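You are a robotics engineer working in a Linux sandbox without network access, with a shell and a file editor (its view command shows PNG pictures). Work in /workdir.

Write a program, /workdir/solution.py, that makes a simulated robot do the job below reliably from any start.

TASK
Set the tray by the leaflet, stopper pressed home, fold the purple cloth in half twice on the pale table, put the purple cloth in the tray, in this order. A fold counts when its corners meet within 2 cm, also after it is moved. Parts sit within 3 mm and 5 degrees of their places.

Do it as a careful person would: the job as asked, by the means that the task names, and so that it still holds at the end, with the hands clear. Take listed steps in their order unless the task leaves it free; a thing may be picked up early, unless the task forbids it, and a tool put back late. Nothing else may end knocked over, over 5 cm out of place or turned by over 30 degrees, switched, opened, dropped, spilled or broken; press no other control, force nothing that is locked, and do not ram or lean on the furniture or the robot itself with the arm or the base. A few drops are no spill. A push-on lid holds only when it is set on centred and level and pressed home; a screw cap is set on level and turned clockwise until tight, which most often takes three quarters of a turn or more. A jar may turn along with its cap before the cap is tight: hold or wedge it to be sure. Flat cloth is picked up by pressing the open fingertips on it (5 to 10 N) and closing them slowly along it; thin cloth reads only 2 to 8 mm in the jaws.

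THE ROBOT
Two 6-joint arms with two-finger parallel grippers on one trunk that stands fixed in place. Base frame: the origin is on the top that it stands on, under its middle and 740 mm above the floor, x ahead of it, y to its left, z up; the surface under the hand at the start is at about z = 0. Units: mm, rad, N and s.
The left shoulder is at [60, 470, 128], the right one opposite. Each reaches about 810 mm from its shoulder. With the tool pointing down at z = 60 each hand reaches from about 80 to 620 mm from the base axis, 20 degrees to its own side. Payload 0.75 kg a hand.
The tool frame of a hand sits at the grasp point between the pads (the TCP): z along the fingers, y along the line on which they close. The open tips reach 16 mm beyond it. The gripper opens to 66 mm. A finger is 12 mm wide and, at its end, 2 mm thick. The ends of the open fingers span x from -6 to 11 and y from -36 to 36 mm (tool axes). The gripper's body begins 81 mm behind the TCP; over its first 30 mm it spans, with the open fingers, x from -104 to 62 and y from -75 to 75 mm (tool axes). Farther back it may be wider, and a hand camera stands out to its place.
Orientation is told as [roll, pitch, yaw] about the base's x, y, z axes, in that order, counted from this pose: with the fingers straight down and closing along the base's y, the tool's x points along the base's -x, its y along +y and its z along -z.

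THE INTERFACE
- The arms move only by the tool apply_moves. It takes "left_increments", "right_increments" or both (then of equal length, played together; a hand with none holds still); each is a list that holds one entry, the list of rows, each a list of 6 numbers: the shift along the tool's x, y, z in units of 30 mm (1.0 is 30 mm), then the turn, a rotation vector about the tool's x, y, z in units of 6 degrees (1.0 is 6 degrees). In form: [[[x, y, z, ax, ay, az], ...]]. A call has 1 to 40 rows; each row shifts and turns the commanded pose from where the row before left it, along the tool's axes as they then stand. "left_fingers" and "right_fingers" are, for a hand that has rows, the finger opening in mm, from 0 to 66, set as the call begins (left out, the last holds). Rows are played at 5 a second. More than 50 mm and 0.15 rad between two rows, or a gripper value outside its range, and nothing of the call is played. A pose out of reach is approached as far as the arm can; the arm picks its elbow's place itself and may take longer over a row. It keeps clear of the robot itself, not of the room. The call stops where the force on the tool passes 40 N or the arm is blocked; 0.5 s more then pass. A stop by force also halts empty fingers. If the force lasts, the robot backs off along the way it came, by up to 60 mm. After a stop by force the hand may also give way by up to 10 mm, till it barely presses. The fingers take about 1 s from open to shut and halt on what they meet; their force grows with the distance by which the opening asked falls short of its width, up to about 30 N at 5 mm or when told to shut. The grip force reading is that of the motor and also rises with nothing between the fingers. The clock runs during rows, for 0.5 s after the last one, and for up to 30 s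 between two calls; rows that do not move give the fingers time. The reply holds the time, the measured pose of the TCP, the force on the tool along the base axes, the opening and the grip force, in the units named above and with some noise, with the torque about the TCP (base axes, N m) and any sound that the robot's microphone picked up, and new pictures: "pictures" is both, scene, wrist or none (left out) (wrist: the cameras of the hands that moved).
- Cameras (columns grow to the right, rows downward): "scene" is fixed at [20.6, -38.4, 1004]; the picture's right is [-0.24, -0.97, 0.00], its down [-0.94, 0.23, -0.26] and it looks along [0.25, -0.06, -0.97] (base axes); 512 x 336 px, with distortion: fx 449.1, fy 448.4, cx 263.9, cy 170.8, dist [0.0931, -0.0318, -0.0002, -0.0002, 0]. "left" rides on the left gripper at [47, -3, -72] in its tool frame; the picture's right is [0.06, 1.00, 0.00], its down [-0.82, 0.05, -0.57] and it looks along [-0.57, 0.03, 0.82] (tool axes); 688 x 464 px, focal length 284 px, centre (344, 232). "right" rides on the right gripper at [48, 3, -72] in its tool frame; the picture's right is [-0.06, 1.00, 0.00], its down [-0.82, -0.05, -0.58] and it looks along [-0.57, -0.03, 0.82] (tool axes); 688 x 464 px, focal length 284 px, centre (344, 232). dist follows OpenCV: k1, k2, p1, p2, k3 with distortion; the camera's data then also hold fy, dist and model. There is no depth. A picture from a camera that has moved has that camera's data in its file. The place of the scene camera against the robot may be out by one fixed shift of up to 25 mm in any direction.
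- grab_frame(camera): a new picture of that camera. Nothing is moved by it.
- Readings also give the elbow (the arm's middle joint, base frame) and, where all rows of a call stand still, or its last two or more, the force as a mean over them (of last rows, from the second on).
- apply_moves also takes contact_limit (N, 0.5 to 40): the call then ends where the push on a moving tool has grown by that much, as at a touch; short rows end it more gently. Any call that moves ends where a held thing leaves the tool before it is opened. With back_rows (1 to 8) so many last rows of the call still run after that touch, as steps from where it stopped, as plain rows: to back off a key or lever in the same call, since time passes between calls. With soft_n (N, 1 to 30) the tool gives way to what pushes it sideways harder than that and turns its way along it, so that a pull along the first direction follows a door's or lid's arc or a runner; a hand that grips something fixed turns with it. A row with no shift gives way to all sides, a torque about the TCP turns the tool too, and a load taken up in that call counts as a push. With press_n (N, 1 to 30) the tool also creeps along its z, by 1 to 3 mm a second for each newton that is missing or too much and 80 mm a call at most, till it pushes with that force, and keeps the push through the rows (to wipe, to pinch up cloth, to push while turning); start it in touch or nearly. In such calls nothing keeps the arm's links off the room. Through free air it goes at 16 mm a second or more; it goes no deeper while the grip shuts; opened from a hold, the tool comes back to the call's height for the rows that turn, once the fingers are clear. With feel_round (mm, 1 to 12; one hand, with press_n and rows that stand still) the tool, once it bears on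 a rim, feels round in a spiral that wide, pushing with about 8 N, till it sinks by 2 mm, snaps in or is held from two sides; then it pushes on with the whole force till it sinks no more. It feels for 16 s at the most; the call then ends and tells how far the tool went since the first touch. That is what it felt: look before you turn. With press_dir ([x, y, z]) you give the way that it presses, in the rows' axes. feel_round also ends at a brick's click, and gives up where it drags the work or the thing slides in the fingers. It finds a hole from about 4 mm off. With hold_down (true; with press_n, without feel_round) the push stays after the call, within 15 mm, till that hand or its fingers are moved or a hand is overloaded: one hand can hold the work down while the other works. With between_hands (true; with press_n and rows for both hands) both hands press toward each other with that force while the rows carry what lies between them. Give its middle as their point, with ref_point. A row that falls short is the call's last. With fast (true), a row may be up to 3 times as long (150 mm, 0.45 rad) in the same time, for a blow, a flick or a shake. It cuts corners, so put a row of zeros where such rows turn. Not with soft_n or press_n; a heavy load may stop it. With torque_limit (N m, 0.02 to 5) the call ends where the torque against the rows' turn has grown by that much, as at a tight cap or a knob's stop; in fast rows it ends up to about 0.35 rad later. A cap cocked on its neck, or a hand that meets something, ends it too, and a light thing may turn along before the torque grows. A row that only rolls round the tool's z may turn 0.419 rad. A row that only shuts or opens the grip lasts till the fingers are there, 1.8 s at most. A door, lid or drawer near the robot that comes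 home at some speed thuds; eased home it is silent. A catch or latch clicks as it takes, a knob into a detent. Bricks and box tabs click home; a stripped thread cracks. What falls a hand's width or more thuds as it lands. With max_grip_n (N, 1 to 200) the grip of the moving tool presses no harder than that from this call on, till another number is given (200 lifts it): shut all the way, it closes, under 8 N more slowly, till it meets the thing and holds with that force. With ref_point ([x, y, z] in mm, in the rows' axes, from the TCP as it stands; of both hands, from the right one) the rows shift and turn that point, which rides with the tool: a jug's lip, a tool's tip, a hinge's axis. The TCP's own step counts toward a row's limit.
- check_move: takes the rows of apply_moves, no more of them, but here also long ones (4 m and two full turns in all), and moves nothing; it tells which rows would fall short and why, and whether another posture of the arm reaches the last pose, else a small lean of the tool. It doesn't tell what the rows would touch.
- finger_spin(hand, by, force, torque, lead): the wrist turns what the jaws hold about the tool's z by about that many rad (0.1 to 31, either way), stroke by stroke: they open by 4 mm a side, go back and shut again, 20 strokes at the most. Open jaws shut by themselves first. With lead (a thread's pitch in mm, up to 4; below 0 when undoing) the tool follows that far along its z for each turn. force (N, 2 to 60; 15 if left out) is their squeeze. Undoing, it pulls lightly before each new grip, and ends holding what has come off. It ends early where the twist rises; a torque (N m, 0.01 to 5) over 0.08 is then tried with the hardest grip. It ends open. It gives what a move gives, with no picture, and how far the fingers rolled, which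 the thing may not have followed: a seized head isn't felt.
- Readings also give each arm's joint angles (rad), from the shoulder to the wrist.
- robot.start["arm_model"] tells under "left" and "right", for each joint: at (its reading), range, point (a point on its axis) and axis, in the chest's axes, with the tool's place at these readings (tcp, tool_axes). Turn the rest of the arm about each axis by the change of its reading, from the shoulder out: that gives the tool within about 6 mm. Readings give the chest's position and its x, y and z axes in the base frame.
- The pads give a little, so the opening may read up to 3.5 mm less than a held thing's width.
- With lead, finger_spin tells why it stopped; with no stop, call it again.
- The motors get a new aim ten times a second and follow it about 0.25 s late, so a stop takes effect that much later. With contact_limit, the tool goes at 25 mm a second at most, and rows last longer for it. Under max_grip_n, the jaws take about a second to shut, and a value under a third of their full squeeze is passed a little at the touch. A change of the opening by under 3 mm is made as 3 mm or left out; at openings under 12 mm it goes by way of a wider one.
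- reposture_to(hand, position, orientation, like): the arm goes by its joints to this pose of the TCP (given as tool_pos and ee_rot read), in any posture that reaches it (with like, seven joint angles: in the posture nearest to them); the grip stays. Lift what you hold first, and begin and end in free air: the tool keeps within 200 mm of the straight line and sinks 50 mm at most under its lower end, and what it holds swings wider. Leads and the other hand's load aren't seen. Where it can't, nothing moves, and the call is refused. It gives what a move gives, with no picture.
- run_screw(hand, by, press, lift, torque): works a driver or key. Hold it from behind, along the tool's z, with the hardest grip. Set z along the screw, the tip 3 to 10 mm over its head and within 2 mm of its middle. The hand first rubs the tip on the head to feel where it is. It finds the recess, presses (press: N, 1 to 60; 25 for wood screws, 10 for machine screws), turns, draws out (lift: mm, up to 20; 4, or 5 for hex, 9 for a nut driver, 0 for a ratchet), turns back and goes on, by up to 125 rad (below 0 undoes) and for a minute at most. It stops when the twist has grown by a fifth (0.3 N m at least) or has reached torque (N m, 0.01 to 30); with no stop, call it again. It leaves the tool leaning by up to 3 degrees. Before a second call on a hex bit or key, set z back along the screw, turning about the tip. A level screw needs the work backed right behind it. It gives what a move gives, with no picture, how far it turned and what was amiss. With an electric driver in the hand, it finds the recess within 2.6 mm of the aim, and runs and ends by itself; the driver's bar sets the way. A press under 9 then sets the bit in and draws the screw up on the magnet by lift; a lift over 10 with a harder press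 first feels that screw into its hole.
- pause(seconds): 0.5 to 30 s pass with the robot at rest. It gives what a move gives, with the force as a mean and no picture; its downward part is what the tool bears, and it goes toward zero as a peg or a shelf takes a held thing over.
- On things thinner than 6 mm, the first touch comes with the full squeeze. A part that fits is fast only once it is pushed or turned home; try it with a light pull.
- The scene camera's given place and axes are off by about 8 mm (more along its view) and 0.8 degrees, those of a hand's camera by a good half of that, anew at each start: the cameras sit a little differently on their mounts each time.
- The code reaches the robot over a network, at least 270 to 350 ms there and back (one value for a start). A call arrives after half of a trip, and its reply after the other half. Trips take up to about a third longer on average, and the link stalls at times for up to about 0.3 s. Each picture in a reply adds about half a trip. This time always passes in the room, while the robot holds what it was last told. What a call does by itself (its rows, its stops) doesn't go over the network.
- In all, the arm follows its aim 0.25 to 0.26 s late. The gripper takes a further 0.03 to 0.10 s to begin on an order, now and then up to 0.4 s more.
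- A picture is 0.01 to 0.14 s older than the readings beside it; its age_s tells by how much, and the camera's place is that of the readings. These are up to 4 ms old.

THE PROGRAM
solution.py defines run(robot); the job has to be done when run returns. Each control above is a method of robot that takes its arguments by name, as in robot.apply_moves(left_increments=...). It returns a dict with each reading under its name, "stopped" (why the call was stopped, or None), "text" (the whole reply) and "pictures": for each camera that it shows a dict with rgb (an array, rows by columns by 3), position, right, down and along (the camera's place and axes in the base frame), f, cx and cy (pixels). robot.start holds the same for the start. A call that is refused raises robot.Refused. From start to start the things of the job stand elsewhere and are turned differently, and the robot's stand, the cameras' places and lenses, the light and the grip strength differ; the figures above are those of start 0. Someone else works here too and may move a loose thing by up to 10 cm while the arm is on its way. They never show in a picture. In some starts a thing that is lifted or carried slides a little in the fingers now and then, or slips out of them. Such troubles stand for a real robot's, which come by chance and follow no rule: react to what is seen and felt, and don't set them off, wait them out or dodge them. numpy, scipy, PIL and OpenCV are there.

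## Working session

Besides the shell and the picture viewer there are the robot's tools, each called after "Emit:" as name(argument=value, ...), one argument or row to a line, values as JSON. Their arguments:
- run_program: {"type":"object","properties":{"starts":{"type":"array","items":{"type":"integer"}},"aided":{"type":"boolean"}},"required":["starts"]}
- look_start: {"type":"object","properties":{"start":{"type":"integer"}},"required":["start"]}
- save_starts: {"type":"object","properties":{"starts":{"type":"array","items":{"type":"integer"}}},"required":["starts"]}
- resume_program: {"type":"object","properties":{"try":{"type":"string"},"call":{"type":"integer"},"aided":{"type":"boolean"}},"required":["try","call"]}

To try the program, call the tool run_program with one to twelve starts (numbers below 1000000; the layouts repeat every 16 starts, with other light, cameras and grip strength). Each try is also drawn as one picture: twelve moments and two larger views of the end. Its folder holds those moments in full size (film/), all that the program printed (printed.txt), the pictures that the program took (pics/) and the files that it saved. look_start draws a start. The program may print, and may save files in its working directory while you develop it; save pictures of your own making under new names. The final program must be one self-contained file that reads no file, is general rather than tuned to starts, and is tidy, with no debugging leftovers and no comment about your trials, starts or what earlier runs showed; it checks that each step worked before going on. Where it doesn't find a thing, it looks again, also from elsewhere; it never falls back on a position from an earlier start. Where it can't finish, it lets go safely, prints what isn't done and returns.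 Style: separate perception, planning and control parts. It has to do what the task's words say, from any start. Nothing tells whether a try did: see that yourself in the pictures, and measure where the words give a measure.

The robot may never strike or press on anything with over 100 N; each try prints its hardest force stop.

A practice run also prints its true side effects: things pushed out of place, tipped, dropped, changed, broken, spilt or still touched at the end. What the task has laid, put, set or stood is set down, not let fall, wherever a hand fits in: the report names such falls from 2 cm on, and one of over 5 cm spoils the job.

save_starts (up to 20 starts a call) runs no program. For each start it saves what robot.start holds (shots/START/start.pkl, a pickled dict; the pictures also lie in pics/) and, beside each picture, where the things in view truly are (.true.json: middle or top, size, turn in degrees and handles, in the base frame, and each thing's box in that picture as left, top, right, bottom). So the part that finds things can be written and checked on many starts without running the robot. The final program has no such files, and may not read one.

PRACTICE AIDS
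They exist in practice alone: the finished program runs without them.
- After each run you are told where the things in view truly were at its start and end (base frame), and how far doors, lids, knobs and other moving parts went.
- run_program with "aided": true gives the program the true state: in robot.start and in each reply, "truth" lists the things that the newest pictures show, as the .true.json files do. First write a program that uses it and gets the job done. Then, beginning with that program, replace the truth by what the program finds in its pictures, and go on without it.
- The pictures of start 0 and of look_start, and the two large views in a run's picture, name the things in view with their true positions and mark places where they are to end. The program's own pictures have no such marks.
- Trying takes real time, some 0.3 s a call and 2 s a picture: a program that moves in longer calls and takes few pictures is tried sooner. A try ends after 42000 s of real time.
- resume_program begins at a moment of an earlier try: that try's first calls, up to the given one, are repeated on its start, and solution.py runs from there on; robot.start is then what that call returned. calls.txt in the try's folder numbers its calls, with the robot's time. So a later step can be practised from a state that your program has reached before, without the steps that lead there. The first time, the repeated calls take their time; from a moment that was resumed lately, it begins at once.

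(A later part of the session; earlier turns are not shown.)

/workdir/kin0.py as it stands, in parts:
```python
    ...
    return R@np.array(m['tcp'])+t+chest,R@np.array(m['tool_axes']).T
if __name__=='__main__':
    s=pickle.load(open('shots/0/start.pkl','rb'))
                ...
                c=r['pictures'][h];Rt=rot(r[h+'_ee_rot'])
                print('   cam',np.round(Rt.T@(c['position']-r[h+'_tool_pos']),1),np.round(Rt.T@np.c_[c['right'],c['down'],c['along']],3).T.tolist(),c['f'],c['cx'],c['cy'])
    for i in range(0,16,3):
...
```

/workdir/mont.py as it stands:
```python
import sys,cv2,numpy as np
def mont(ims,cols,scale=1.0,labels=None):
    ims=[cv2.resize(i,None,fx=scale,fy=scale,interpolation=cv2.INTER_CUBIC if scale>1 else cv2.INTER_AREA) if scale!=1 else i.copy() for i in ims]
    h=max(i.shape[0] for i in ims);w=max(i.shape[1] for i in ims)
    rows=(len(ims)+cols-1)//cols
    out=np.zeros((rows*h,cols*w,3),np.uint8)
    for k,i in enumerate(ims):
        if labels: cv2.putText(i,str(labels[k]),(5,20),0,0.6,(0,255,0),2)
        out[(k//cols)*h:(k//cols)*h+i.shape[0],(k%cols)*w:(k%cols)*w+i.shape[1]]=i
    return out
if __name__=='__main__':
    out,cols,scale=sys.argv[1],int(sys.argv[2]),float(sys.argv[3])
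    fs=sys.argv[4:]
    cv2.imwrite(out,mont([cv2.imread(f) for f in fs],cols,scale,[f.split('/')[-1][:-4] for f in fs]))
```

```bash
cd /workdir; mkdir -p dev; cat > dev/k0.py <<'E'
import numpy as np, pickle, time, cv2
from scipy.spatial.transform import Rotation as Rot
R0=np.diag([-1.,1,-1])
def rot(rpy): return Rot.from_euler('xyz',rpy).as_matrix()@R0
def rod(v): return cv2.Rodrigues(np.asarray(v,float))[0]
def rvec(R): return Rot.from_matrix(R).as_rotvec()
J=[0,1,3,4,5,6]
class Chain:
    def __init__(s,m,chest):
        at=np.array(m['at'])[J]; ax=np.array(m['axis'])[J]; pt=np.array(m['point'])[J]+chest
        R=np.eye(3);t=np.zeros(3);A=[];P=[]
        for j in range(6):
            a=ax[j]/np.linalg.norm(ax[j]); A.append(R@a);P.append(R@pt[j]+t)
            Rj=rod(-a*at[j]); t=t+R@(pt[j]-Rj@pt[j]);R=R@Rj
        s.ax=np.round(np.array(A));s.pt=np.array(P);s.tcp=R@(np.array(m['tcp'])+chest)+t
        s.lim=np.array(m['range'])[J]
        s.sign=s.ax.sum(1)
    def fk(s,q,full=False):
        R=np.eye(3);t=np.zeros(3);A=[];P=[]
        for j in range(6):
            A.append(R@s.ax[j]);P.append(R@s.pt[j]+t)
            Rj=rod(s.ax[j]*q[j]); t=t+R@(s.pt[j]-Rj@s.pt[j]);R=R@Rj
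        if full: return R@s.tcp+t,R,np.array(A),np.array(P)
        return R@s.tcp+t,R
    def ik(s,p,R):
        S,E,W=s.pt[1],s.pt[2],s.pt[4]
        w=p-R[:,2]*(s.tcp[2]-W[2])-S
        a=np.arctan2(w[1],w[0]);r=np.hypot(w[0],w[1])
        u=E-S;f=W-E;l1=np.hypot(u[0],u[2]);l2=np.hypot(f[0],f[2]);o1=np.arctan2(u[0],u[2]);o2=np.arctan2(f[0],f[2])
        c=(r*r+w[2]**2-l1*l1-l2*l2)/(2*l1*l2)
        if abs(c)>1: return None
        b=np.arccos(c);t1=np.arctan2(r,w[2])-np.arctan2(l2*np.sin(b),l1+l2*c)
        q1=t1-o1;q2=b+o1-o2
        M=(rod([0,0,a])@rod([0,q1+q2,0])).T@R
        q4=np.arccos(np.clip(M[2,2],-1,1));q3=np.arctan2(M[1,2],M[0,2]);q5=np.arctan2(M[2,1],-M[2,0])
        return np.array([a,q1,q2,q3,q4,q5])*s.sign
    def ok(s,p,R,m=0.05):
        q=s.ik(p,R)
        return q is not None and (q>s.lim[:,0]+m).all() and (q<s.lim[:,1]-m).all() and q[2]>0.35
E
python3 -c "
exec(open('dev/k0.py').read())
s=pickle.load(open('shots/0/start.pkl','rb'))
L=pickle.load(open('runs/002_start0/log.pkl','rb'))
for h in('left','right'):
    c=Chain(s['arm_model'][h],np.array([0,0,128.]));print(c.ax,c.pt.round(1),c.tcp)
    for r in L[-3:]: print(c.ik(np.array(r[h+'_tool_pos']),rot(r[h+'_ee_rot'])).round(3),r[h+'_joint angles'])
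"
cat > dev/collect.py <<'E'
LOG=[]
def run(robot):
    s=robot.start
    H=('left','right')
    ch={h:Chain(s['arm_model'][h],np.array([0,0,128.])) for h in H}
    cmd={h:(np.array(s[h+'_tool_pos']),rot(s[h+'_ee_rot'])) for h in H}
    def go(goals,**kw):
        n=1
        for h,(p,R) in goals.items():
            n=max(n,int(np.ceil(np.linalg.norm(np.array(p)-cmd[h][0])/30)),int(np.ceil(Rot.from_matrix(cmd[h][1].T@R).magnitude()/0.13)))
        args={}
        for h,(p,R) in goals.items():
            p0,Ra=cmd[h]; rv=Rot.from_matrix(Ra.T@R).as_rotvec()/n; dp=(np.array(p)-p0)/n
            rows=[];Rc=Ra
            for i in range(n):
                rows.append([*(Rc.T@dp/30),*(rv/np.radians(6))]); Rc=Rc@Rot.from_rotvec(rv).as_matrix()
            rows+=[[0]*6]*2
            args[h+'_increments']=[[list(map(float,r)) for r in rows]]
            cmd[h]=(np.array(p,float),R)
        r=robot.apply_moves(**args,**kw)
        if r['stopped'] or 'reach' in r['text']: print(r['stopped'],r['text'])
        r['cmd']=dict(cmd)
        LOG.append(r)
        return r
    rng=np.random.default_rng(1)
    def pathok(h,p,R):
        p0,Ra=cmd[h];rv=rvec(Ra.T@R)
        return all(ch[h].ok(p0+(p-p0)*t,Ra@rod(rv*t),0.08) for t in np.linspace(0.1,1,10))
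    go({'left':([280,200,230],rot([0,0,0])),'right':([280,-250,230],rot([0,0,0]))},pictures='both')
    for k in range(40):
        while 1:
            pl=np.array([rng.uniform(170,370),rng.uniform(-60,320),rng.uniform(130,260)])
            pr=np.array([rng.uniform(170,380),rng.uniform(-480,50),rng.uniform(130,260)])
            Rl=rot([rng.normal()*.15,rng.uniform(-.15,.45),rng.uniform(-1.3,.3)])
            Rr=rot([rng.normal()*.15,rng.uniform(-.15,.45),rng.uniform(-.6,1.3)])
            if k%3==0: Rl=rot([0,0,rng.uniform(-1.3,.3)]);Rr=rot([0,0,rng.uniform(-.6,1.3)])
            wl=pl-200*Rl[:,2];wr=pr-200*Rr[:,2]
            if pl[1]-pr[1]>340 and wl[1]-wr[1]>300 and pathok('left',pl,Rl) and pathok('right',pr,Rr): break
        go({'left':(pl,Rl),'right':(pr,Rr)},pictures='wrist')
    for o in (50,36,25,10,0):
        go({'left':(pl,Rl),'right':(pr,Rr)},left_fingers=o,right_fingers=o)
        go({'left':(pl,Rl),'right':(pr,Rr)},pictures='wrist')
    pickle.dump([s]+LOG,open('log.pkl','wb'))
E
cat dev/k0.py dev/collect.py > solution.py
```

```text
[[ 0.  0. -1.]
 [-0.  1.  0.]
 [-0.  1.  0.]
 [-0.  0. -1.]
 [-0.  1.  0.]
 [-0.  0. -1.]] [[ 60.  470.   80. ]
 [ 60.  470.  128. ]
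 [119.5 470.  428. ]
 [119.5 470.  628. ]
 [119.5 470.  728. ]
 [119.5 470.  832.7]] [119.4815723  470.02749373 927.68926538]
[0.76  0.361 1.069 0.378 2.045 0.871] [0.759, 0.361, 0.0, 1.07, 0.38, 2.046, 0.871]
[0.83  0.49  0.868 0.304 2.19  0.653] [0.831, 0.49, 0.0, 0.867, 0.304, 2.19, 0.651]
[ 0.965 -0.11   1.972  0.005  1.278  0.65 ] [0.965, -0.11, 0.0, 1.972, 0.007, 1.278, 0.649]
[[ 0.  0.  1.]
 [-0.  1.  0.]
 [-0.  1. -0.]
 [-0. -0.  1.]
 [-0.  1.  0.]
 [-0. -0.  1.]] [[  60.  -470.    80. ]
 [  60.  -470.   128. ]
 [ 119.6 -470.   428.1]
 [ 119.6 -470.   628.1]
 [ 119.5 -470.   728.1]
 [ 119.6 -470.   832.9]] [ 119.47833054 -469.99184369  927.907506  ]
[ 0.34  -0.023  1.602  0.182  2.022  0.377] [0.342, -0.023, 0.0, 1.602, 0.183, 2.023, 0.377]
[0.478 0.028 1.541 0.064 2.063 0.128] [0.478, 0.028, 0.0, 1.541, 0.065, 2.063, 0.127]
[ 0.267 -0.276  2.133  0.011  1.296  0.884] [0.267, -0.274, 0.0, 2.131, 0.012, 1.297, 0.881]
```

Emit:
run_program(
  starts=[0,3,14],
  aided=true,
)

```text
start 0: the program ran to its end; ended at 157 s after 51 calls; force stops 0; side effects: none; picture: runs/003_start0/film.png
truly, at the start (base frame, mm): compress tray middle [320.0, -365.0, 11.0], turned -94.0 degrees; teal flask middle [435.0, 15.0, 36.0], turned 173.0 degrees; dipping bowl middle [394.0, 180.0, 25.0], turned 92.0 degrees; cork stopper middle [317.0, 234.0, 21.0], turned -66.0 degrees; purple cloth middle [379.0, -25.0, 21.0], its own corners [[407.0, 13.0, 3.0], [388.0, -100.0, 1.0], [336.0, 37.0, 21.0], [369.0, 97.0, 2.0]], 22% lying open; pale table top [335.0, -60.0, 0.0], turned -90.0 degrees; tray top [324.0, -320.0, 8.0], turned -94.0 degrees; leaflet middle [593.0, -53.0, 133.0], turned -95.0 degrees; small board middle [308.0, 230.0, 10.0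], turned -66.0 degrees; yellow t-shirt middle [324.0, 445.0, 35.0], its own corners (two of the hem, then the upper outer ends) [[263.0, 443.0, 2.0], [320.0, 448.0, 1.0], [357.0, 352.0, 1.0], [280.0, 516.0, 1.0]], the middle of its top edge [407.0, 431.0, 2.0], 19% lying open
truly, at the end (base frame, mm): compress tray middle [320.0, -365.0, 11.0], turned -94.0 degrees; teal flask middle [435.0, 15.0, 36.0], turned 173.0 degrees; dipping bowl middle [394.0, 180.0, 25.0], turned 92.0 degrees; cork stopper middle [317.0, 234.0, 21.0], turned -66.0 degrees; purple cloth middle [379.0, -25.0, 21.0], its own corners [[407.0, 13.0, 3.0], [388.0, -100.0, 1.0], [336.0, 37.0, 21.0], [369.0, 97.0, 2.0]], 22% lying open; pale table top [335.0, -60.0, 0.0], turned -90.0 degrees; tray top [324.0, -320.0, 8.0], turned -94.0 degrees; small board middle [308.0, 230.0, 10.0], turned -66.0 degrees; leaflet middle [593.0, -53.0, 133.0], turned -95.0 degrees; yellow t-shirt middle [324.0, 445.0, 35.0], its own corners (two of the hem, then the upper outer ends) [[263.0, 443.0, 2.0], [320.0, 448.0, 1.0], [357.0, 352.0, 1.0], [280.0, 516.0, 1.0]], the middle of its top edge [407.0, 431.0, 2.0], 19% lying open

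start 3: the program ran to its end; ended at 157 s after 51 calls; force stops 0; side effects: none; picture: runs/003_start3/film.png
truly, at the start (base frame, mm): compress tray middle [347.0, -368.0, 11.0], turned -87.0 degrees; teal flask middle [365.0, 183.0, 44.0], turned 147.0 degrees; dipping bowl middle [443.0, 32.0, 21.0], turned 80.0 degrees; cork stopper middle [338.0, 238.0, 21.0], turned -93.0 degrees; purple cloth middle [350.0, 4.0, 19.0], its own corners [[378.0, 50.0, 1.0], [365.0, -74.0, 1.0], [311.0, 62.0, 22.0], [327.0, 128.0, 2.0]], 23% lying open; pale table top [335.0, -60.0, 0.0], turned -90.0 degrees; tray top [344.0, -323.0, 8.0], turned -87.0 degrees; small board middle [328.0, 239.0, 10.0], turned -93.0 degrees; leaflet middle [616.0, -51.0, 133.0], turned -92.0 degrees; yellow t-shirt middle [323.0, 445.0, 35.0], its own corners (two of the hem, then the upper outer ends) [[262.0, 443.0, 2.0], [320.0, 448.0, 1.0], [357.0, 352.0, 1.0], [280.0, 516.0, 1.0]], the middle of its top edge [407.0, 431.0, 2.0], 19% lying open
truly, at the end (base frame, mm): compress tray middle [347.0, -368.0, 11.0], turned -87.0 degrees; teal flask middle [365.0, 183.0, 44.0], turned 147.0 degrees; dipping bowl middle [443.0, 32.0, 21.0], turned 80.0 degrees; cork stopper middle [338.0, 238.0, 21.0], turned -93.0 degrees; purple cloth middle [350.0, 4.0, 19.0], its own corners [[378.0, 50.0, 1.0], [365.0, -74.0, 1.0], [311.0, 62.0, 22.0], [327.0, 128.0, 2.0]], 23% lying open; pale table top [335.0, -60.0, 0.0], turned -90.0 degrees; tray top [344.0, -323.0, 8.0], turned -87.0 degrees; small board middle [328.0, 239.0, 10.0], turned -93.0 degrees; leaflet middle [616.0, -51.0, 133.0], turned -92.0 degrees; yellow t-shirt middle [323.0, 445.0, 35.0], its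 own corners (two of the hem, then the upper outer ends) [[262.0, 443.0, 2.0], [320.0, 448.0, 1.0], [357.0, 352.0, 1.0], [280.0, 516.0, 1.0]], the middle of its top edge [407.0, 431.0, 2.0], 19% lying open

start 14: the program ran to its end; ended at 154 s after 51 calls; force stops 0; side effects: none; picture: runs/003_start14/film.png
truly, at the start (base frame, mm): compress tray middle [312.0, -353.0, 11.0], turned -91.0 degrees; teal flask middle [415.0, 35.0, 36.0], turned -99.0 degrees; dipping bowl middle [291.0, 94.0, 21.0], turned -151.0 degrees; cork stopper middle [314.0, 234.0, 21.0], turned -88.0 degrees; purple cloth middle [311.0, -47.0, 20.0], its own corners [[336.0, -8.0, 2.0], [360.0, -130.0, 1.0], [275.0, -9.0, 20.0], [278.0, 52.0, 1.0]], 25% lying open; pale table top [285.0, -60.0, 0.0], turned -90.0 degrees; tray top [313.0, -308.0, 8.0], turned -91.0 degrees; small board middle [304.0, 233.0, 10.0], turned -88.0 degrees; leaflet middle [558.0, -69.0, 133.0], turned -93.0 degrees; yellow t-shirt middle [273.0, 445.0, 35.0], its own corners (two of the hem, then the upper outer ends) [[212.0, 443.0, 2.0], [270.0, 448.0, 1.0], [307.0, 352.0, 1.0], [230.0, 516.0, 1.0]], the middle of its top edge [357.0, 431.0, 2.0], 19% lying open
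truly, at the end (base frame, mm): compress tray middle [312.0, -353.0, 11.0], turned -91.0 degrees; teal flask middle [415.0, 35.0, 36.0], turned -99.0 degrees; dipping bowl middle [291.0, 94.0, 21.0], turned -151.0 degrees; cork stopper middle [314.0, 234.0, 21.0], turned -88.0 degrees; purple cloth middle [311.0, -47.0, 20.0], its own corners [[336.0, -8.0, 2.0], [360.0, -130.0, 1.0], [275.0, -9.0, 20.0], [278.0, 52.0, 1.0]], 25% lying open; pale table top [285.0, -60.0, 0.0], turned -90.0 degrees; tray top [313.0, -308.0, 8.0], turned -91.0 degrees; small board middle [304.0, 233.0, 10.0], turned -88.0 degrees; leaflet middle [558.0, -69.0, 133.0], turned -93.0 degrees; yellow t-shirt middle [273.0, 445.0, 35.0], its own corners (two of the hem, then the upper outer ends) [[212.0, 443.0, 2.0], [270.0, 448.0, 1.0], [307.0, 352.0, 1.0], [230.0, 516.0, 1.0]], the middle of its top edge [357.0, 431.0, 2.0], 19% lying open
```

```bash
cd /workdir; cat runs/003_start0/printed.txt | head; python3 -c "
import pickle,cv2
from mont import mont
L=pickle.load(open('runs/003_start3/log.pkl','rb'))
ims=[L[i]['pictures'][h]['rgb'][:,:,::-1] for i,h in [(1,'left'),(2,'left'),(3,'left'),(1,'right'),(3,'right'),(4,'right'),(43,'right'),(47,'right'),(51,'right')]]
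cv2.imwrite('v/a.png',mont(ims,3,0.95))
"
```

```text
(no output)
```

View /workdir/v/a.png

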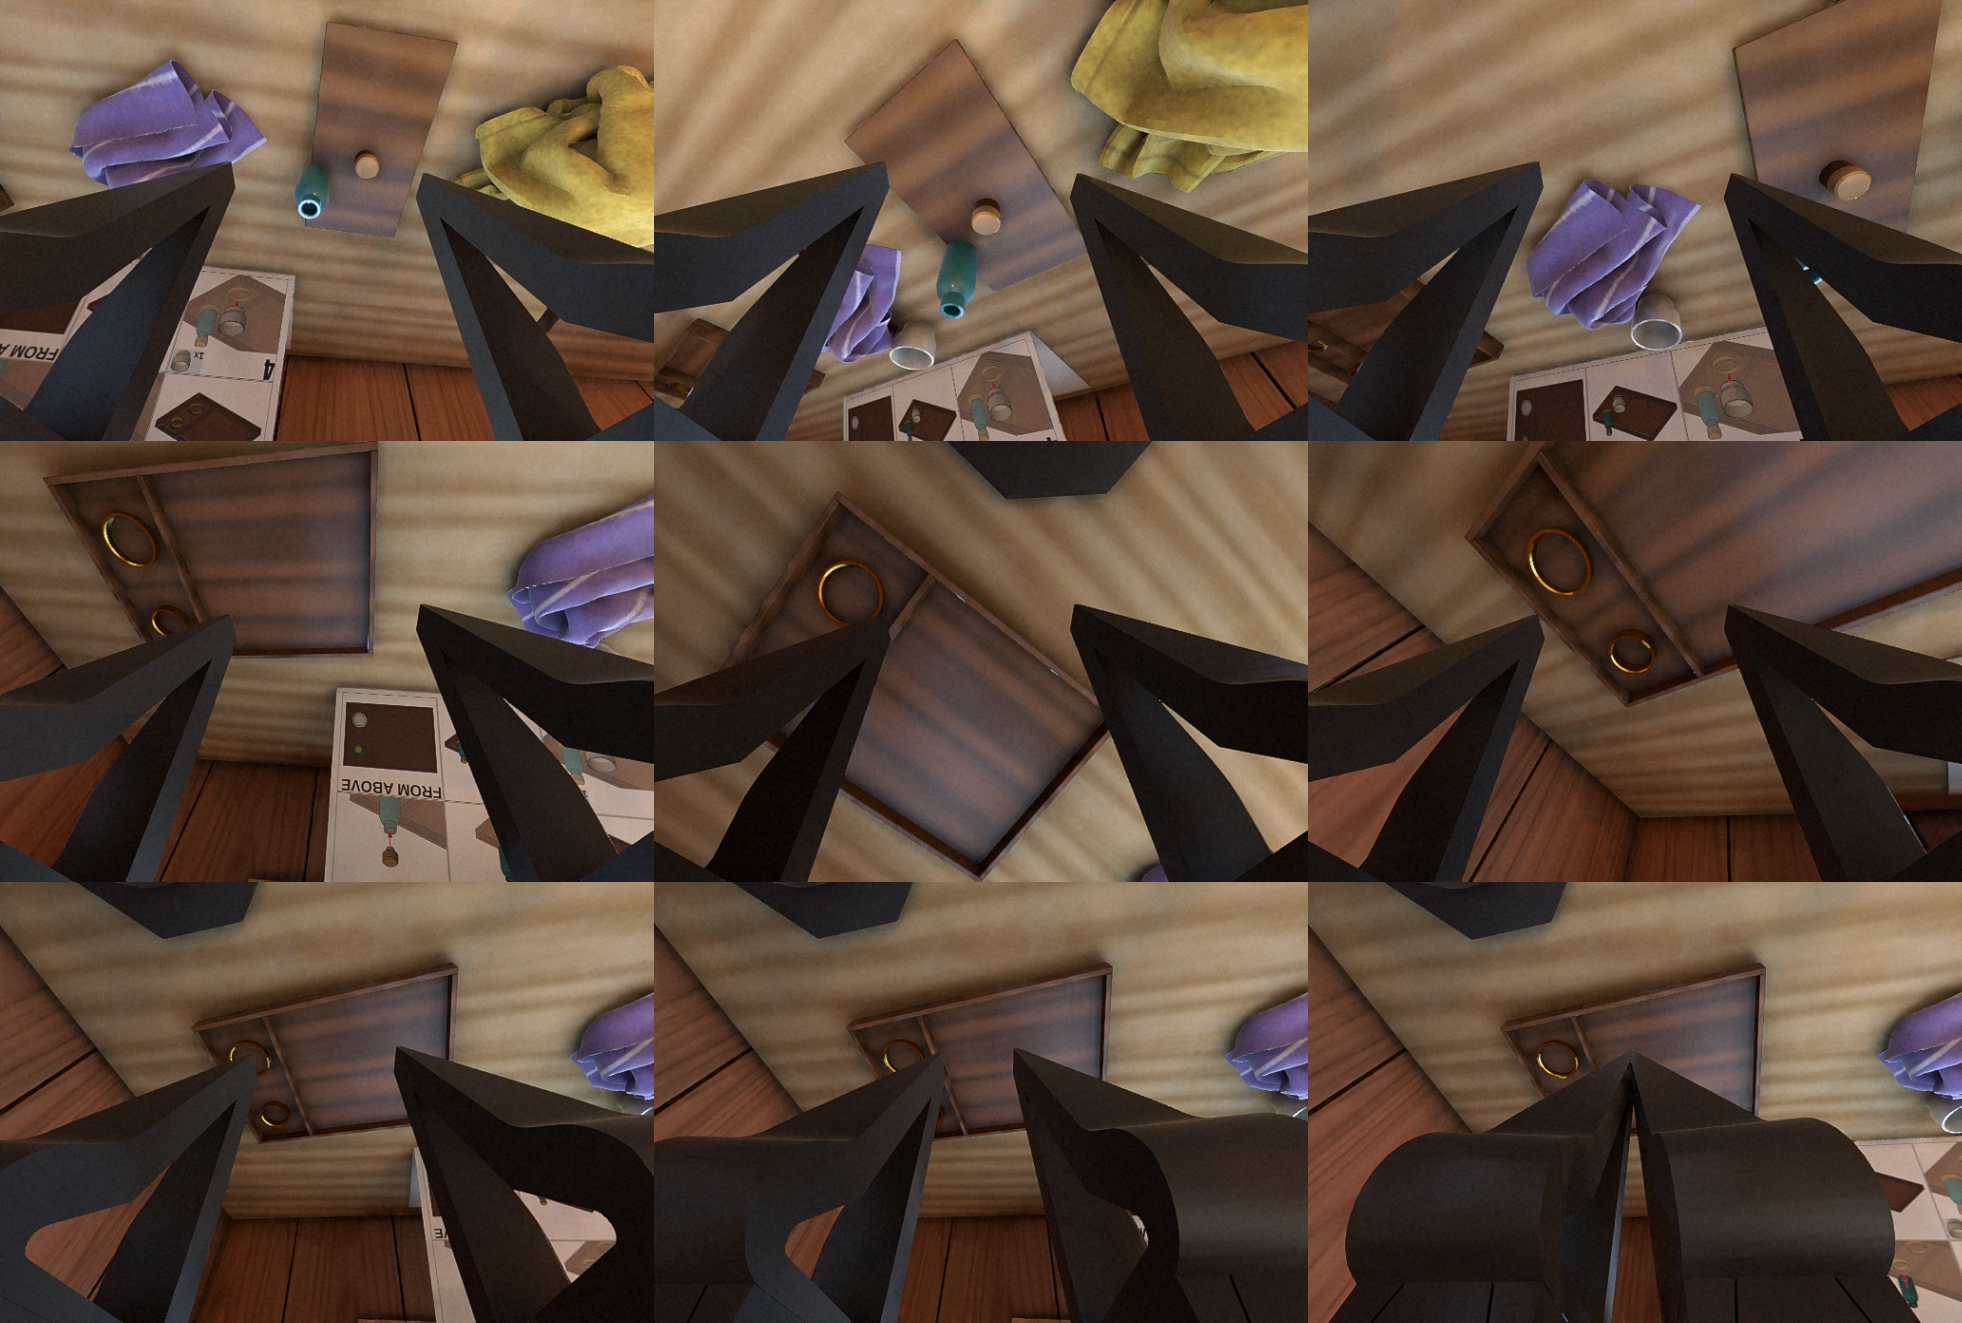

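```bash
cd /workdir; cat > dev/ba0.py <<'E'
import sys;sys.path.insert(0,'/workdir')
exec(open('/workdir/dev/k0.py').read())
import scipy.sparse as sp, scipy.sparse.linalg as spl
def cam(p): return np.array(p['position'],float),Rot.from_matrix(np.c_[p['right'],p['down'],p['along']]).as_matrix()
def fmask():
    m=np.full((464,688),255,np.uint8)
    cv2.fillPoly(m,[np.array([(0,205),(250,150),(275,190),(195,464),(0,464)]),np.array([(688,205),(438,150),(413,190),(493,464),(688,464)])],0)
    return m
def feats(rgb,mask,sift=cv2.SIFT_create(1500,3,0.012,12)):
    g=cv2.cvtColor(rgb,cv2.COLOR_RGB2GRAY)
    g=(255*(g/255.)**0.6).astype(np.uint8)
    k,d=sift.detectAndCompute(g,mask)
    d=np.sqrt(d/d.sum(1,keepdims=True))
    return np.array([x.pt for x in k]),d,np.array([x.size for x in k])
def load(run,n=42):
    L=pickle.load(open(run+'/log.pkl','rb'));V=[]
    for i,r in enumerate(L[:n]):
        for h in('left','right'):
            if h in r['pictures']:
                p=r['pictures'][h];C,R=cam(p)
                V.append(dict(i=i,h=h,C=C,R=R,rgb=p['rgb'],q=np.array(r[h+'_joint angles'])[J],r=r))
    return L,V
F=284.2;CC=np.array([344.,232.])
def rays(v,uv): 
    d=np.c_[(uv+0.5-CC)/F,np.ones(len(uv))];return d
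def match(V):
    m=fmask()
    for v in V: v['uv'],v['d'],v['sz']=feats(v['rgb'],m)
    M=[]
    for a in range(len(V)):
        for b in range(a+1,len(V)):
            A,B=V[a],V[b]
            S=A['d']@B['d'].T
            j=S.argmax(1);ii=np.arange(len(j));s1=S[ii,j];back=S.argmax(0)
            S[ii,j]=0;s2=S.max(1)
            ok=(back[j]==ii)&(np.sqrt(np.maximum(2-2*s1,0))<0.78*np.sqrt(2-2*s2))&(s1>0.88)
            i,j=ii[ok],j[ok]
            if len(i)<8: continue
            ra=rays(A,A['uv'][i])@A['R'].T;rb=rays(B,B['uv'][j])@B['R'].T
            ra/=np.linalg.norm(ra,axis=1)[:,None];rb/=np.linalg.norm(rb,axis=1)[:,None]
            t=B['C']-A['C'];t/=np.linalg.norm(t)
            e=np.abs(np.cross(ra,rb)@t)
            ok=e<0.15;i,j=i[ok],j[ok]
            if len(i)<10: continue
            E,inl=cv2.findEssentialMat(rays(A,A['uv'][i])[:,:2],rays(B,B['uv'][j])[:,:2],np.eye(3),cv2.RANSAC,0.999,1.2/F)
            if inl is None or inl.sum()<10: continue
            inl=inl.ravel()>0
            M.append((a,b,i[inl],j[inl]))
    return M
def tracks(V,M):
    par={}
    def f(x):
        while par.setdefault(x,x)!=x: par[x]=par[par[x]];x=par[x]
        return x
    for a,b,I,Jj in M:
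        for i,j in zip(I,Jj): par[f((a,i))]=f((b,j))
    T={}
    for x in list(par): T.setdefault(f(x),[]).append(x)
    out=[]
    for t in T.values():
        vs=[a for a,_ in t]
        t=[x for x in t if vs.count(x[0])==1]
        if len(t)>=3: out.append(t)
    return out
def skew(v):
    K=np.zeros(v.shape[:-1]+(3,3));K[...,0,1]=-v[...,2];K[...,0,2]=v[...,1];K[...,1,2]=-v[...,0];return K-np.swapaxes(K,-1,-2)
def ba(V,T,it=40,sp_=15.,sr=0.08):
    ci=np.array([a for t in T for a,_ in t]);pi=np.array([k for k,t in enumerate(T) for _ in t]);uv=np.array([V[a]['uv'][i] for t in T for a,i in t])
    sz=np.array([V[a]['sz'][i] for t in T for a,i in t]);sig=np.hypot(0.4,0.07*sz)
    C=np.array([v['C'] for v in V]);R=np.array([v['R'] for v in V]);C0,Ra=C.copy(),R.copy()
    d=np.einsum('nij,nj->ni',R[ci],rays(None,uv));d/=np.linalg.norm(d,axis=1)[:,None]
    P=np.eye(3)-d[:,:,None]*d[:,None,:];A=np.zeros((len(T),3,3));b=np.zeros((len(T),3))
    np.add.at(A,pi,P);np.add.at(b,pi,np.einsum('nij,nj->ni',P,C[ci]))
    X=np.linalg.solve(A+1e-3*np.eye(3),(b+1e-3*np.array([350,0,0]))[...,None])[...,0]
    n=len(V)
    for k in range(it):
        D=X[pi]-C[ci];Y=np.einsum('nji,nj->ni',R[ci],D);z=np.maximum(Y[:,2],20)
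        e=(Y[:,:2]/z[:,None]*F+CC-0.5-uv)/sig[:,None]
        s=max(1.5,30*0.8**k);w=1/np.sqrt(1+(e**2).sum(1)/s**2)*(Y[:,2]>20)
        Jp=np.zeros((len(z),2,3));Jp[:,0,0]=Jp[:,1,1]=F/z;Jp[:,:,2]=-F*Y[:,:2]/z[:,None]**2
        JX=Jp@np.swapaxes(R[ci],1,2)*(w/sig)[:,None,None];Jc=np.concatenate([-JX,JX@skew(D)],2)
        rows=np.arange(2*len(z)).reshape(-1,2,1)
        Jm=sp.csr_matrix((np.concatenate([Jc,JX],2).ravel(),(np.broadcast_to(rows,(len(z),2,9)).ravel(),np.broadcast_to(np.concatenate([ci[:,None]*6+np.arange(6),6*n+pi[:,None]*3+np.arange(3)],1)[:,None,:],(len(z),2,9)).ravel())))
        pr=np.r_[np.tile([1/sp_**2]*3+[1/sr**2]*3,n),np.full(3*len(T),1e-5)]
        x0=np.r_[np.c_[C-C0,Rot.from_matrix(R@np.swapaxes(Ra,1,2)).as_rotvec()].ravel(),np.zeros(3*len(T))]
        Hh=(Jm.T@Jm+sp.diags(pr)).tocsc()
        dx=-spl.spsolve(Hh+sp.diags(Hh.diagonal()*(1e-3 if k<8 else 1e-7)),Jm.T@(e*w[:,None]).ravel()+pr*x0)
        dc=dx[:6*n].reshape(n,6);C+=dc[:,:3];R=Rot.from_rotvec(dc[:,3:]).as_matrix()@R;X+=dx[6*n:].reshape(-1,3)
    en=np.linalg.norm(e,axis=1)
    return dict(C=C,R=R,X=X,ci=ci,pi=pi,uv=uv,en=en,sig=sig)
if __name__=='__main__':
    run=sys.argv[1]
    L,V=load(run);t=time.time();M=match(V);T=tracks(V,M);print(len(M),len(T),time.time()-t)
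    B=ba(V,T);print(np.median(B['en']),(B['en']<3).mean(),time.time()-t)
    for v in V: v.pop('rgb');v.pop('d');v['r']={k:x for k,x in v['r'].items() if k!='pictures'}
    pickle.dump((V,T,B),open(run+'/ba.pkl','wb'))
    if len(sys.argv)>2:
      for h in('left','right'):
        for k,v in enumerate(V):
            if v['h']!=h or v['i']>20: continue
            Rt=rot(v['r'][h+'_ee_rot']);p=np.array(v['r'][h+'_tool_pos'])
            dR=B['R'][k]@v['R'].T;ptrue=B['C'][k]+dR@(p-v['C'])
            print(h,v['i'],((B['ci']==k)&(B['en']<3)).sum(),'dTCP',(ptrue-p).round(1),'rot w',np.degrees(rvec(dR)).round(1),'rot t',np.degrees(Rt.T@rvec(dR)).round(1),v['q'].round(2))
E
python3 dev/ba0.py runs/003_start3 v
```

```text
1584 1995 33.90358638763428
1.1992996503924347 0.6821705426356589 142.93572854995728
left 0 149 dTCP [-0.8 -1.8  2.9] rot w [-1.3  2.3 -0.1] rot t [1.3 2.3 0.1] [0.94 0.45 0.99 0.   1.72 0.93]
left 1 149 dTCP [ 0.1 -2.4  5.2] rot w [-1.5  2.3  0.2] rot t [ 1.5  2.3 -0.2] [ 0.89 -0.02  1.6   0.    1.57  0.89]
left 2 137 dTCP [ 0.7 -3.3  6.1] rot w [-2.   2.1  1. ] rot t [ 2.9  0.2 -1. ] [ 0.67 -0.24  2.1   0.    1.28 -0.1 ]
left 3 125 dTCP [-2.  -0.1  4.7] rot w [-1.1  2.8  0.8] rot t [ 2.3  1.9 -0.8] [1.12 0.15 1.64 0.   1.36 0.59]
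left 4 69 dTCP [ 1.8 -4.8  8.2] rot w [-1.6  1.4  1.1] rot t [ 1.8  1.4 -0.8] [0.55 0.08 1.78 0.35 1.48 0.61]
left 5 180 dTCP [-0.2 -2.8  5. ] rot w [-1.8  2.3  0.2] rot t [ 2.4  1.5 -0.2] [ 0.82 -0.02  1.58  0.    1.59  0.47]
left 6 138 dTCP [ 1.2 -4.   5.5] rot w [-1.8  1.8  0.2] rot t [ 1.8  1.8 -0.2] [ 0.66 -0.17  1.74 -0.03  1.58  0.69]
left 7 130 dTCP [-0.9 -1.8  6. ] rot w [-1.5  2.6  0.3] rot t [2.3 1.9 0. ] [ 0.96 -0.16  1.76  0.01  1.66  0.61]
left 8 107 dTCP [-1.8 -0.2  4.2] rot w [-1.   2.7  0.7] rot t [ 1.9  2.2 -0.7] [1.09 0.28 1.47 0.   1.39 0.75]
left 9 77 dTCP [-1.5 -1.8  4.8] rot w [-1.2  2.5  0.7] rot t [2.8 0.8 0.1] [0.92 0.44 1.26 0.04 1.74 0.1 ]
left 10 87 dTCP [-1.7 -2.4  4.1] rot w [-1.4  2.2  0.3] rot t [ 2.7  0.2 -0.1] [ 0.84  0.52  1.02  0.13  1.7  -0.07]
left 11 178 dTCP [-0.6 -3.   4.8] rot w [-1.6  2.4  0.6] rot t [ 2.7  0.8 -0.5] [0.84 0.   1.68 0.01 1.47 0.15]
left 12 168 dTCP [-0.4 -3.   4.3] rot w [-1.7  2.2 -0. ] rot t [2.7 0.6 0.3] [0.78 0.24 1.23 0.08 1.78 0.09]
left 13 151 dTCP [-0.8 -2.2  4.9] rot w [-1.7  2.5  0.5] rot t [ 3.1 -0.2  0.1] [ 0.83  0.02  1.67 -0.02  1.66 -0.2 ]
left 14 96 dTCP [-1.8 -1.   5.3] rot w [-1.2  2.5  0.9] rot t [ 1.7  2.2 -0.9] [ 1.07 -0.19  1.99  0.    1.34  0.85]
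left 15 149 dTCP [-1.5  0.7  1.2] rot w [-0.8  2.5 -0.9] rot t [1.5 2.2 0.5] [ 1.2   0.65  0.5  -0.01  1.84  0.91]
left 16 78 dTCP [ 1.8 -4.2  6.6] rot w [-2.   1.4  0.5] rot t [2.3 0.8 0.4] [0.48 0.15 1.5  0.21 1.9  0.26]
left 17 136 dTCP [-1.8 -0.5  5.5] rot w [-1.1  2.7  0.9] rot t [ 2.2  1.9 -0.9] [ 1.1  -0.07  1.9   0.    1.31  0.63]
left 18 172 dTCP [-2.3  0.5  4.5] rot w [-0.9  2.9  0.4] rot t [ 2.1  2.3 -0.1] [ 1.21  0.17  1.48 -0.04  1.6   0.78]
left 19 156 dTCP [-2.1 -1.9  3.6] rot w [-1.3  2.7  0.7] rot t [ 2.9  0.8 -0.2] [ 1.    0.1   1.63 -0.08  1.57  0.14]
left 20 124 dTCP [-1.3 -1.1  3. ] rot w [-1.1  2.9 -0.3] rot t [3.2 0.2 0.3] [ 1.05  0.47  0.91 -0.    1.76 -0.1 ]
right 0 156 dTCP [ 3.7 -1.1 -3.9] rot w [-3.3 -3.7 -0.1] rot t [ 3.3 -3.7  0.1] [0.86 0.03 1.31 0.   1.81 0.86]
right 1 135 dTCP [ 3.9 -2.9 -4.6] rot w [-3.4 -3.5  1.3] rot t [ 3.5 -3.5 -1.2] [ 0.79 -0.14  1.74  0.    1.56  0.78]
right 2 123 dTCP [-0.1 -4.1 -5.3] rot w [-3.7 -2.2  2. ] rot t [ 4.   1.5 -2. ] [ 0.46 -0.04  1.76  0.    1.42 -0.44]
right 3 17 dTCP [ 1.1 -0.9 -6.2] rot w [-4.4 -1.7  2.8] rot t [ 5.1  2.  -0.5] [ 0.45 -0.12  2.    0.02  1.71 -0.3 ]
right 4 70 dTCP [ 0.2 -3.8 -5.1] rot w [-4.5 -1.4  2.6] rot t [ 3.  -4.1 -1.8] [ 0.38 -0.08  1.96 -0.08  1.42  0.98]
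right 5 84 dTCP [ 2.7 -3.9 -5.5] rot w [-4.5 -2.2  1.1] rot t [ 2.7 -4.3 -1.1] [ 0.54 -0.52  2.12  0.    1.55  1.09]
right 6 41 dTCP [-0.2 -1.  -9.3] rot w [-4.  -2.9  1.8] rot t [ 3.4 -3.8 -1.2] [0.7  0.36 1.34 0.36 1.52 0.98]
right 7 41 dTCP [  0.   -3.9 -10.1] rot w [-3.8 -3.2  2.1] rot t [ 4.5 -2.6 -1.5] [ 0.65 -0.34  2.12  0.35  1.5   0.54]
right 8 77 dTCP [ 2.7 -3.  -4.6] rot w [-3.  -3.4  1.9] rot t [ 4.4  1.3 -1.9] [ 0.74 -0.48  2.22  0.    1.4  -0.4 ]
right 9 63 dTCP [-0.2 -4.4 -7.1] rot w [-4.4 -1.6  2.5] rot t [ 4.1 -2.9 -1.8] [ 0.38 -0.28  2.15  0.08  1.42  0.67]
right 10 111 dTCP [-2. -5. -4.] rot w [-3.9 -1.4  1.5] rot t [ 2.6  3.  -1.7] [ 0.3  -0.27  1.9  -0.16  1.44 -0.95]
right 11 134 dTCP [ 4.2 -2.  -6.3] rot w [-3.1 -4.1  0.8] rot t [ 4.4 -2.7 -0.7] [ 0.85 -0.31  1.83 -0.    1.64  0.48]
right 12 84 dTCP [ 3.  -1.3  0.5] rot w [-3.2 -3.5  1.4] rot t [ 2.5 -4.3  0. ] [ 0.83 -0.02  1.64 -0.28  1.81  0.98]
right 13 59 dTCP [-5.4 -5.3 -8. ] rot w [-4.2 -0.5  2.4] rot t [ 3.9  1.  -2.6] [ 0.04 -0.4   2.22  0.    1.26 -0.34]
right 14 42 dTCP [-5.4 -9.7 -1.9] rot w [-4.1 -0.2  1.8] rot t [ 2.3  3.4 -1.9] [ 0.09 -0.74  2.43  0.01  1.44 -0.92]
right 15 109 dTCP [-0.1 -3.3 -4.2] rot w [-3.8 -1.5  2.7] rot t [ 3.   1.3 -3.6] [ 0.32 -0.52  2.37 -0.16  1.03 -0.54]
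right 16 46 dTCP [ 0.  -3.3 -2.3] rot w [-3.5 -1.6  2.8] rot t [ 3.6  1.2 -2.8] [ 0.39 -0.26  2.18 -0.15  1.22 -0.4 ]
right 17 105 dTCP [ 5.9 -0.4 -4.2] rot w [-2.7 -4.2  1.7] rot t [ 2.7 -4.2 -1.7] [ 1.   -0.21  1.9  -0.    1.44  1.01]
right 18 87 dTCP [ 0.3 -4.6 -6. ] rot w [-3.4 -2.8  1.4] rot t [ 3.6  2.5 -1.5] [ 0.58 -0.18  1.8   0.14  1.52 -0.67]
right 19 30 dTCP [ 0.7 -1.7 -0.4] rot w [-2.7 -3.2  1.9] rot t [ 4.4  1.5 -0.2] [ 0.7   0.28  1.44 -0.24  1.76 -0.55]
right 20 92 dTCP [ 4.7 -3.2 -4.9] rot w [-3.5 -3.5  1.5] rot t [ 2.7 -4.1 -1.5] [ 0.79 -0.44  2.1   0.    1.49  0.99]
```

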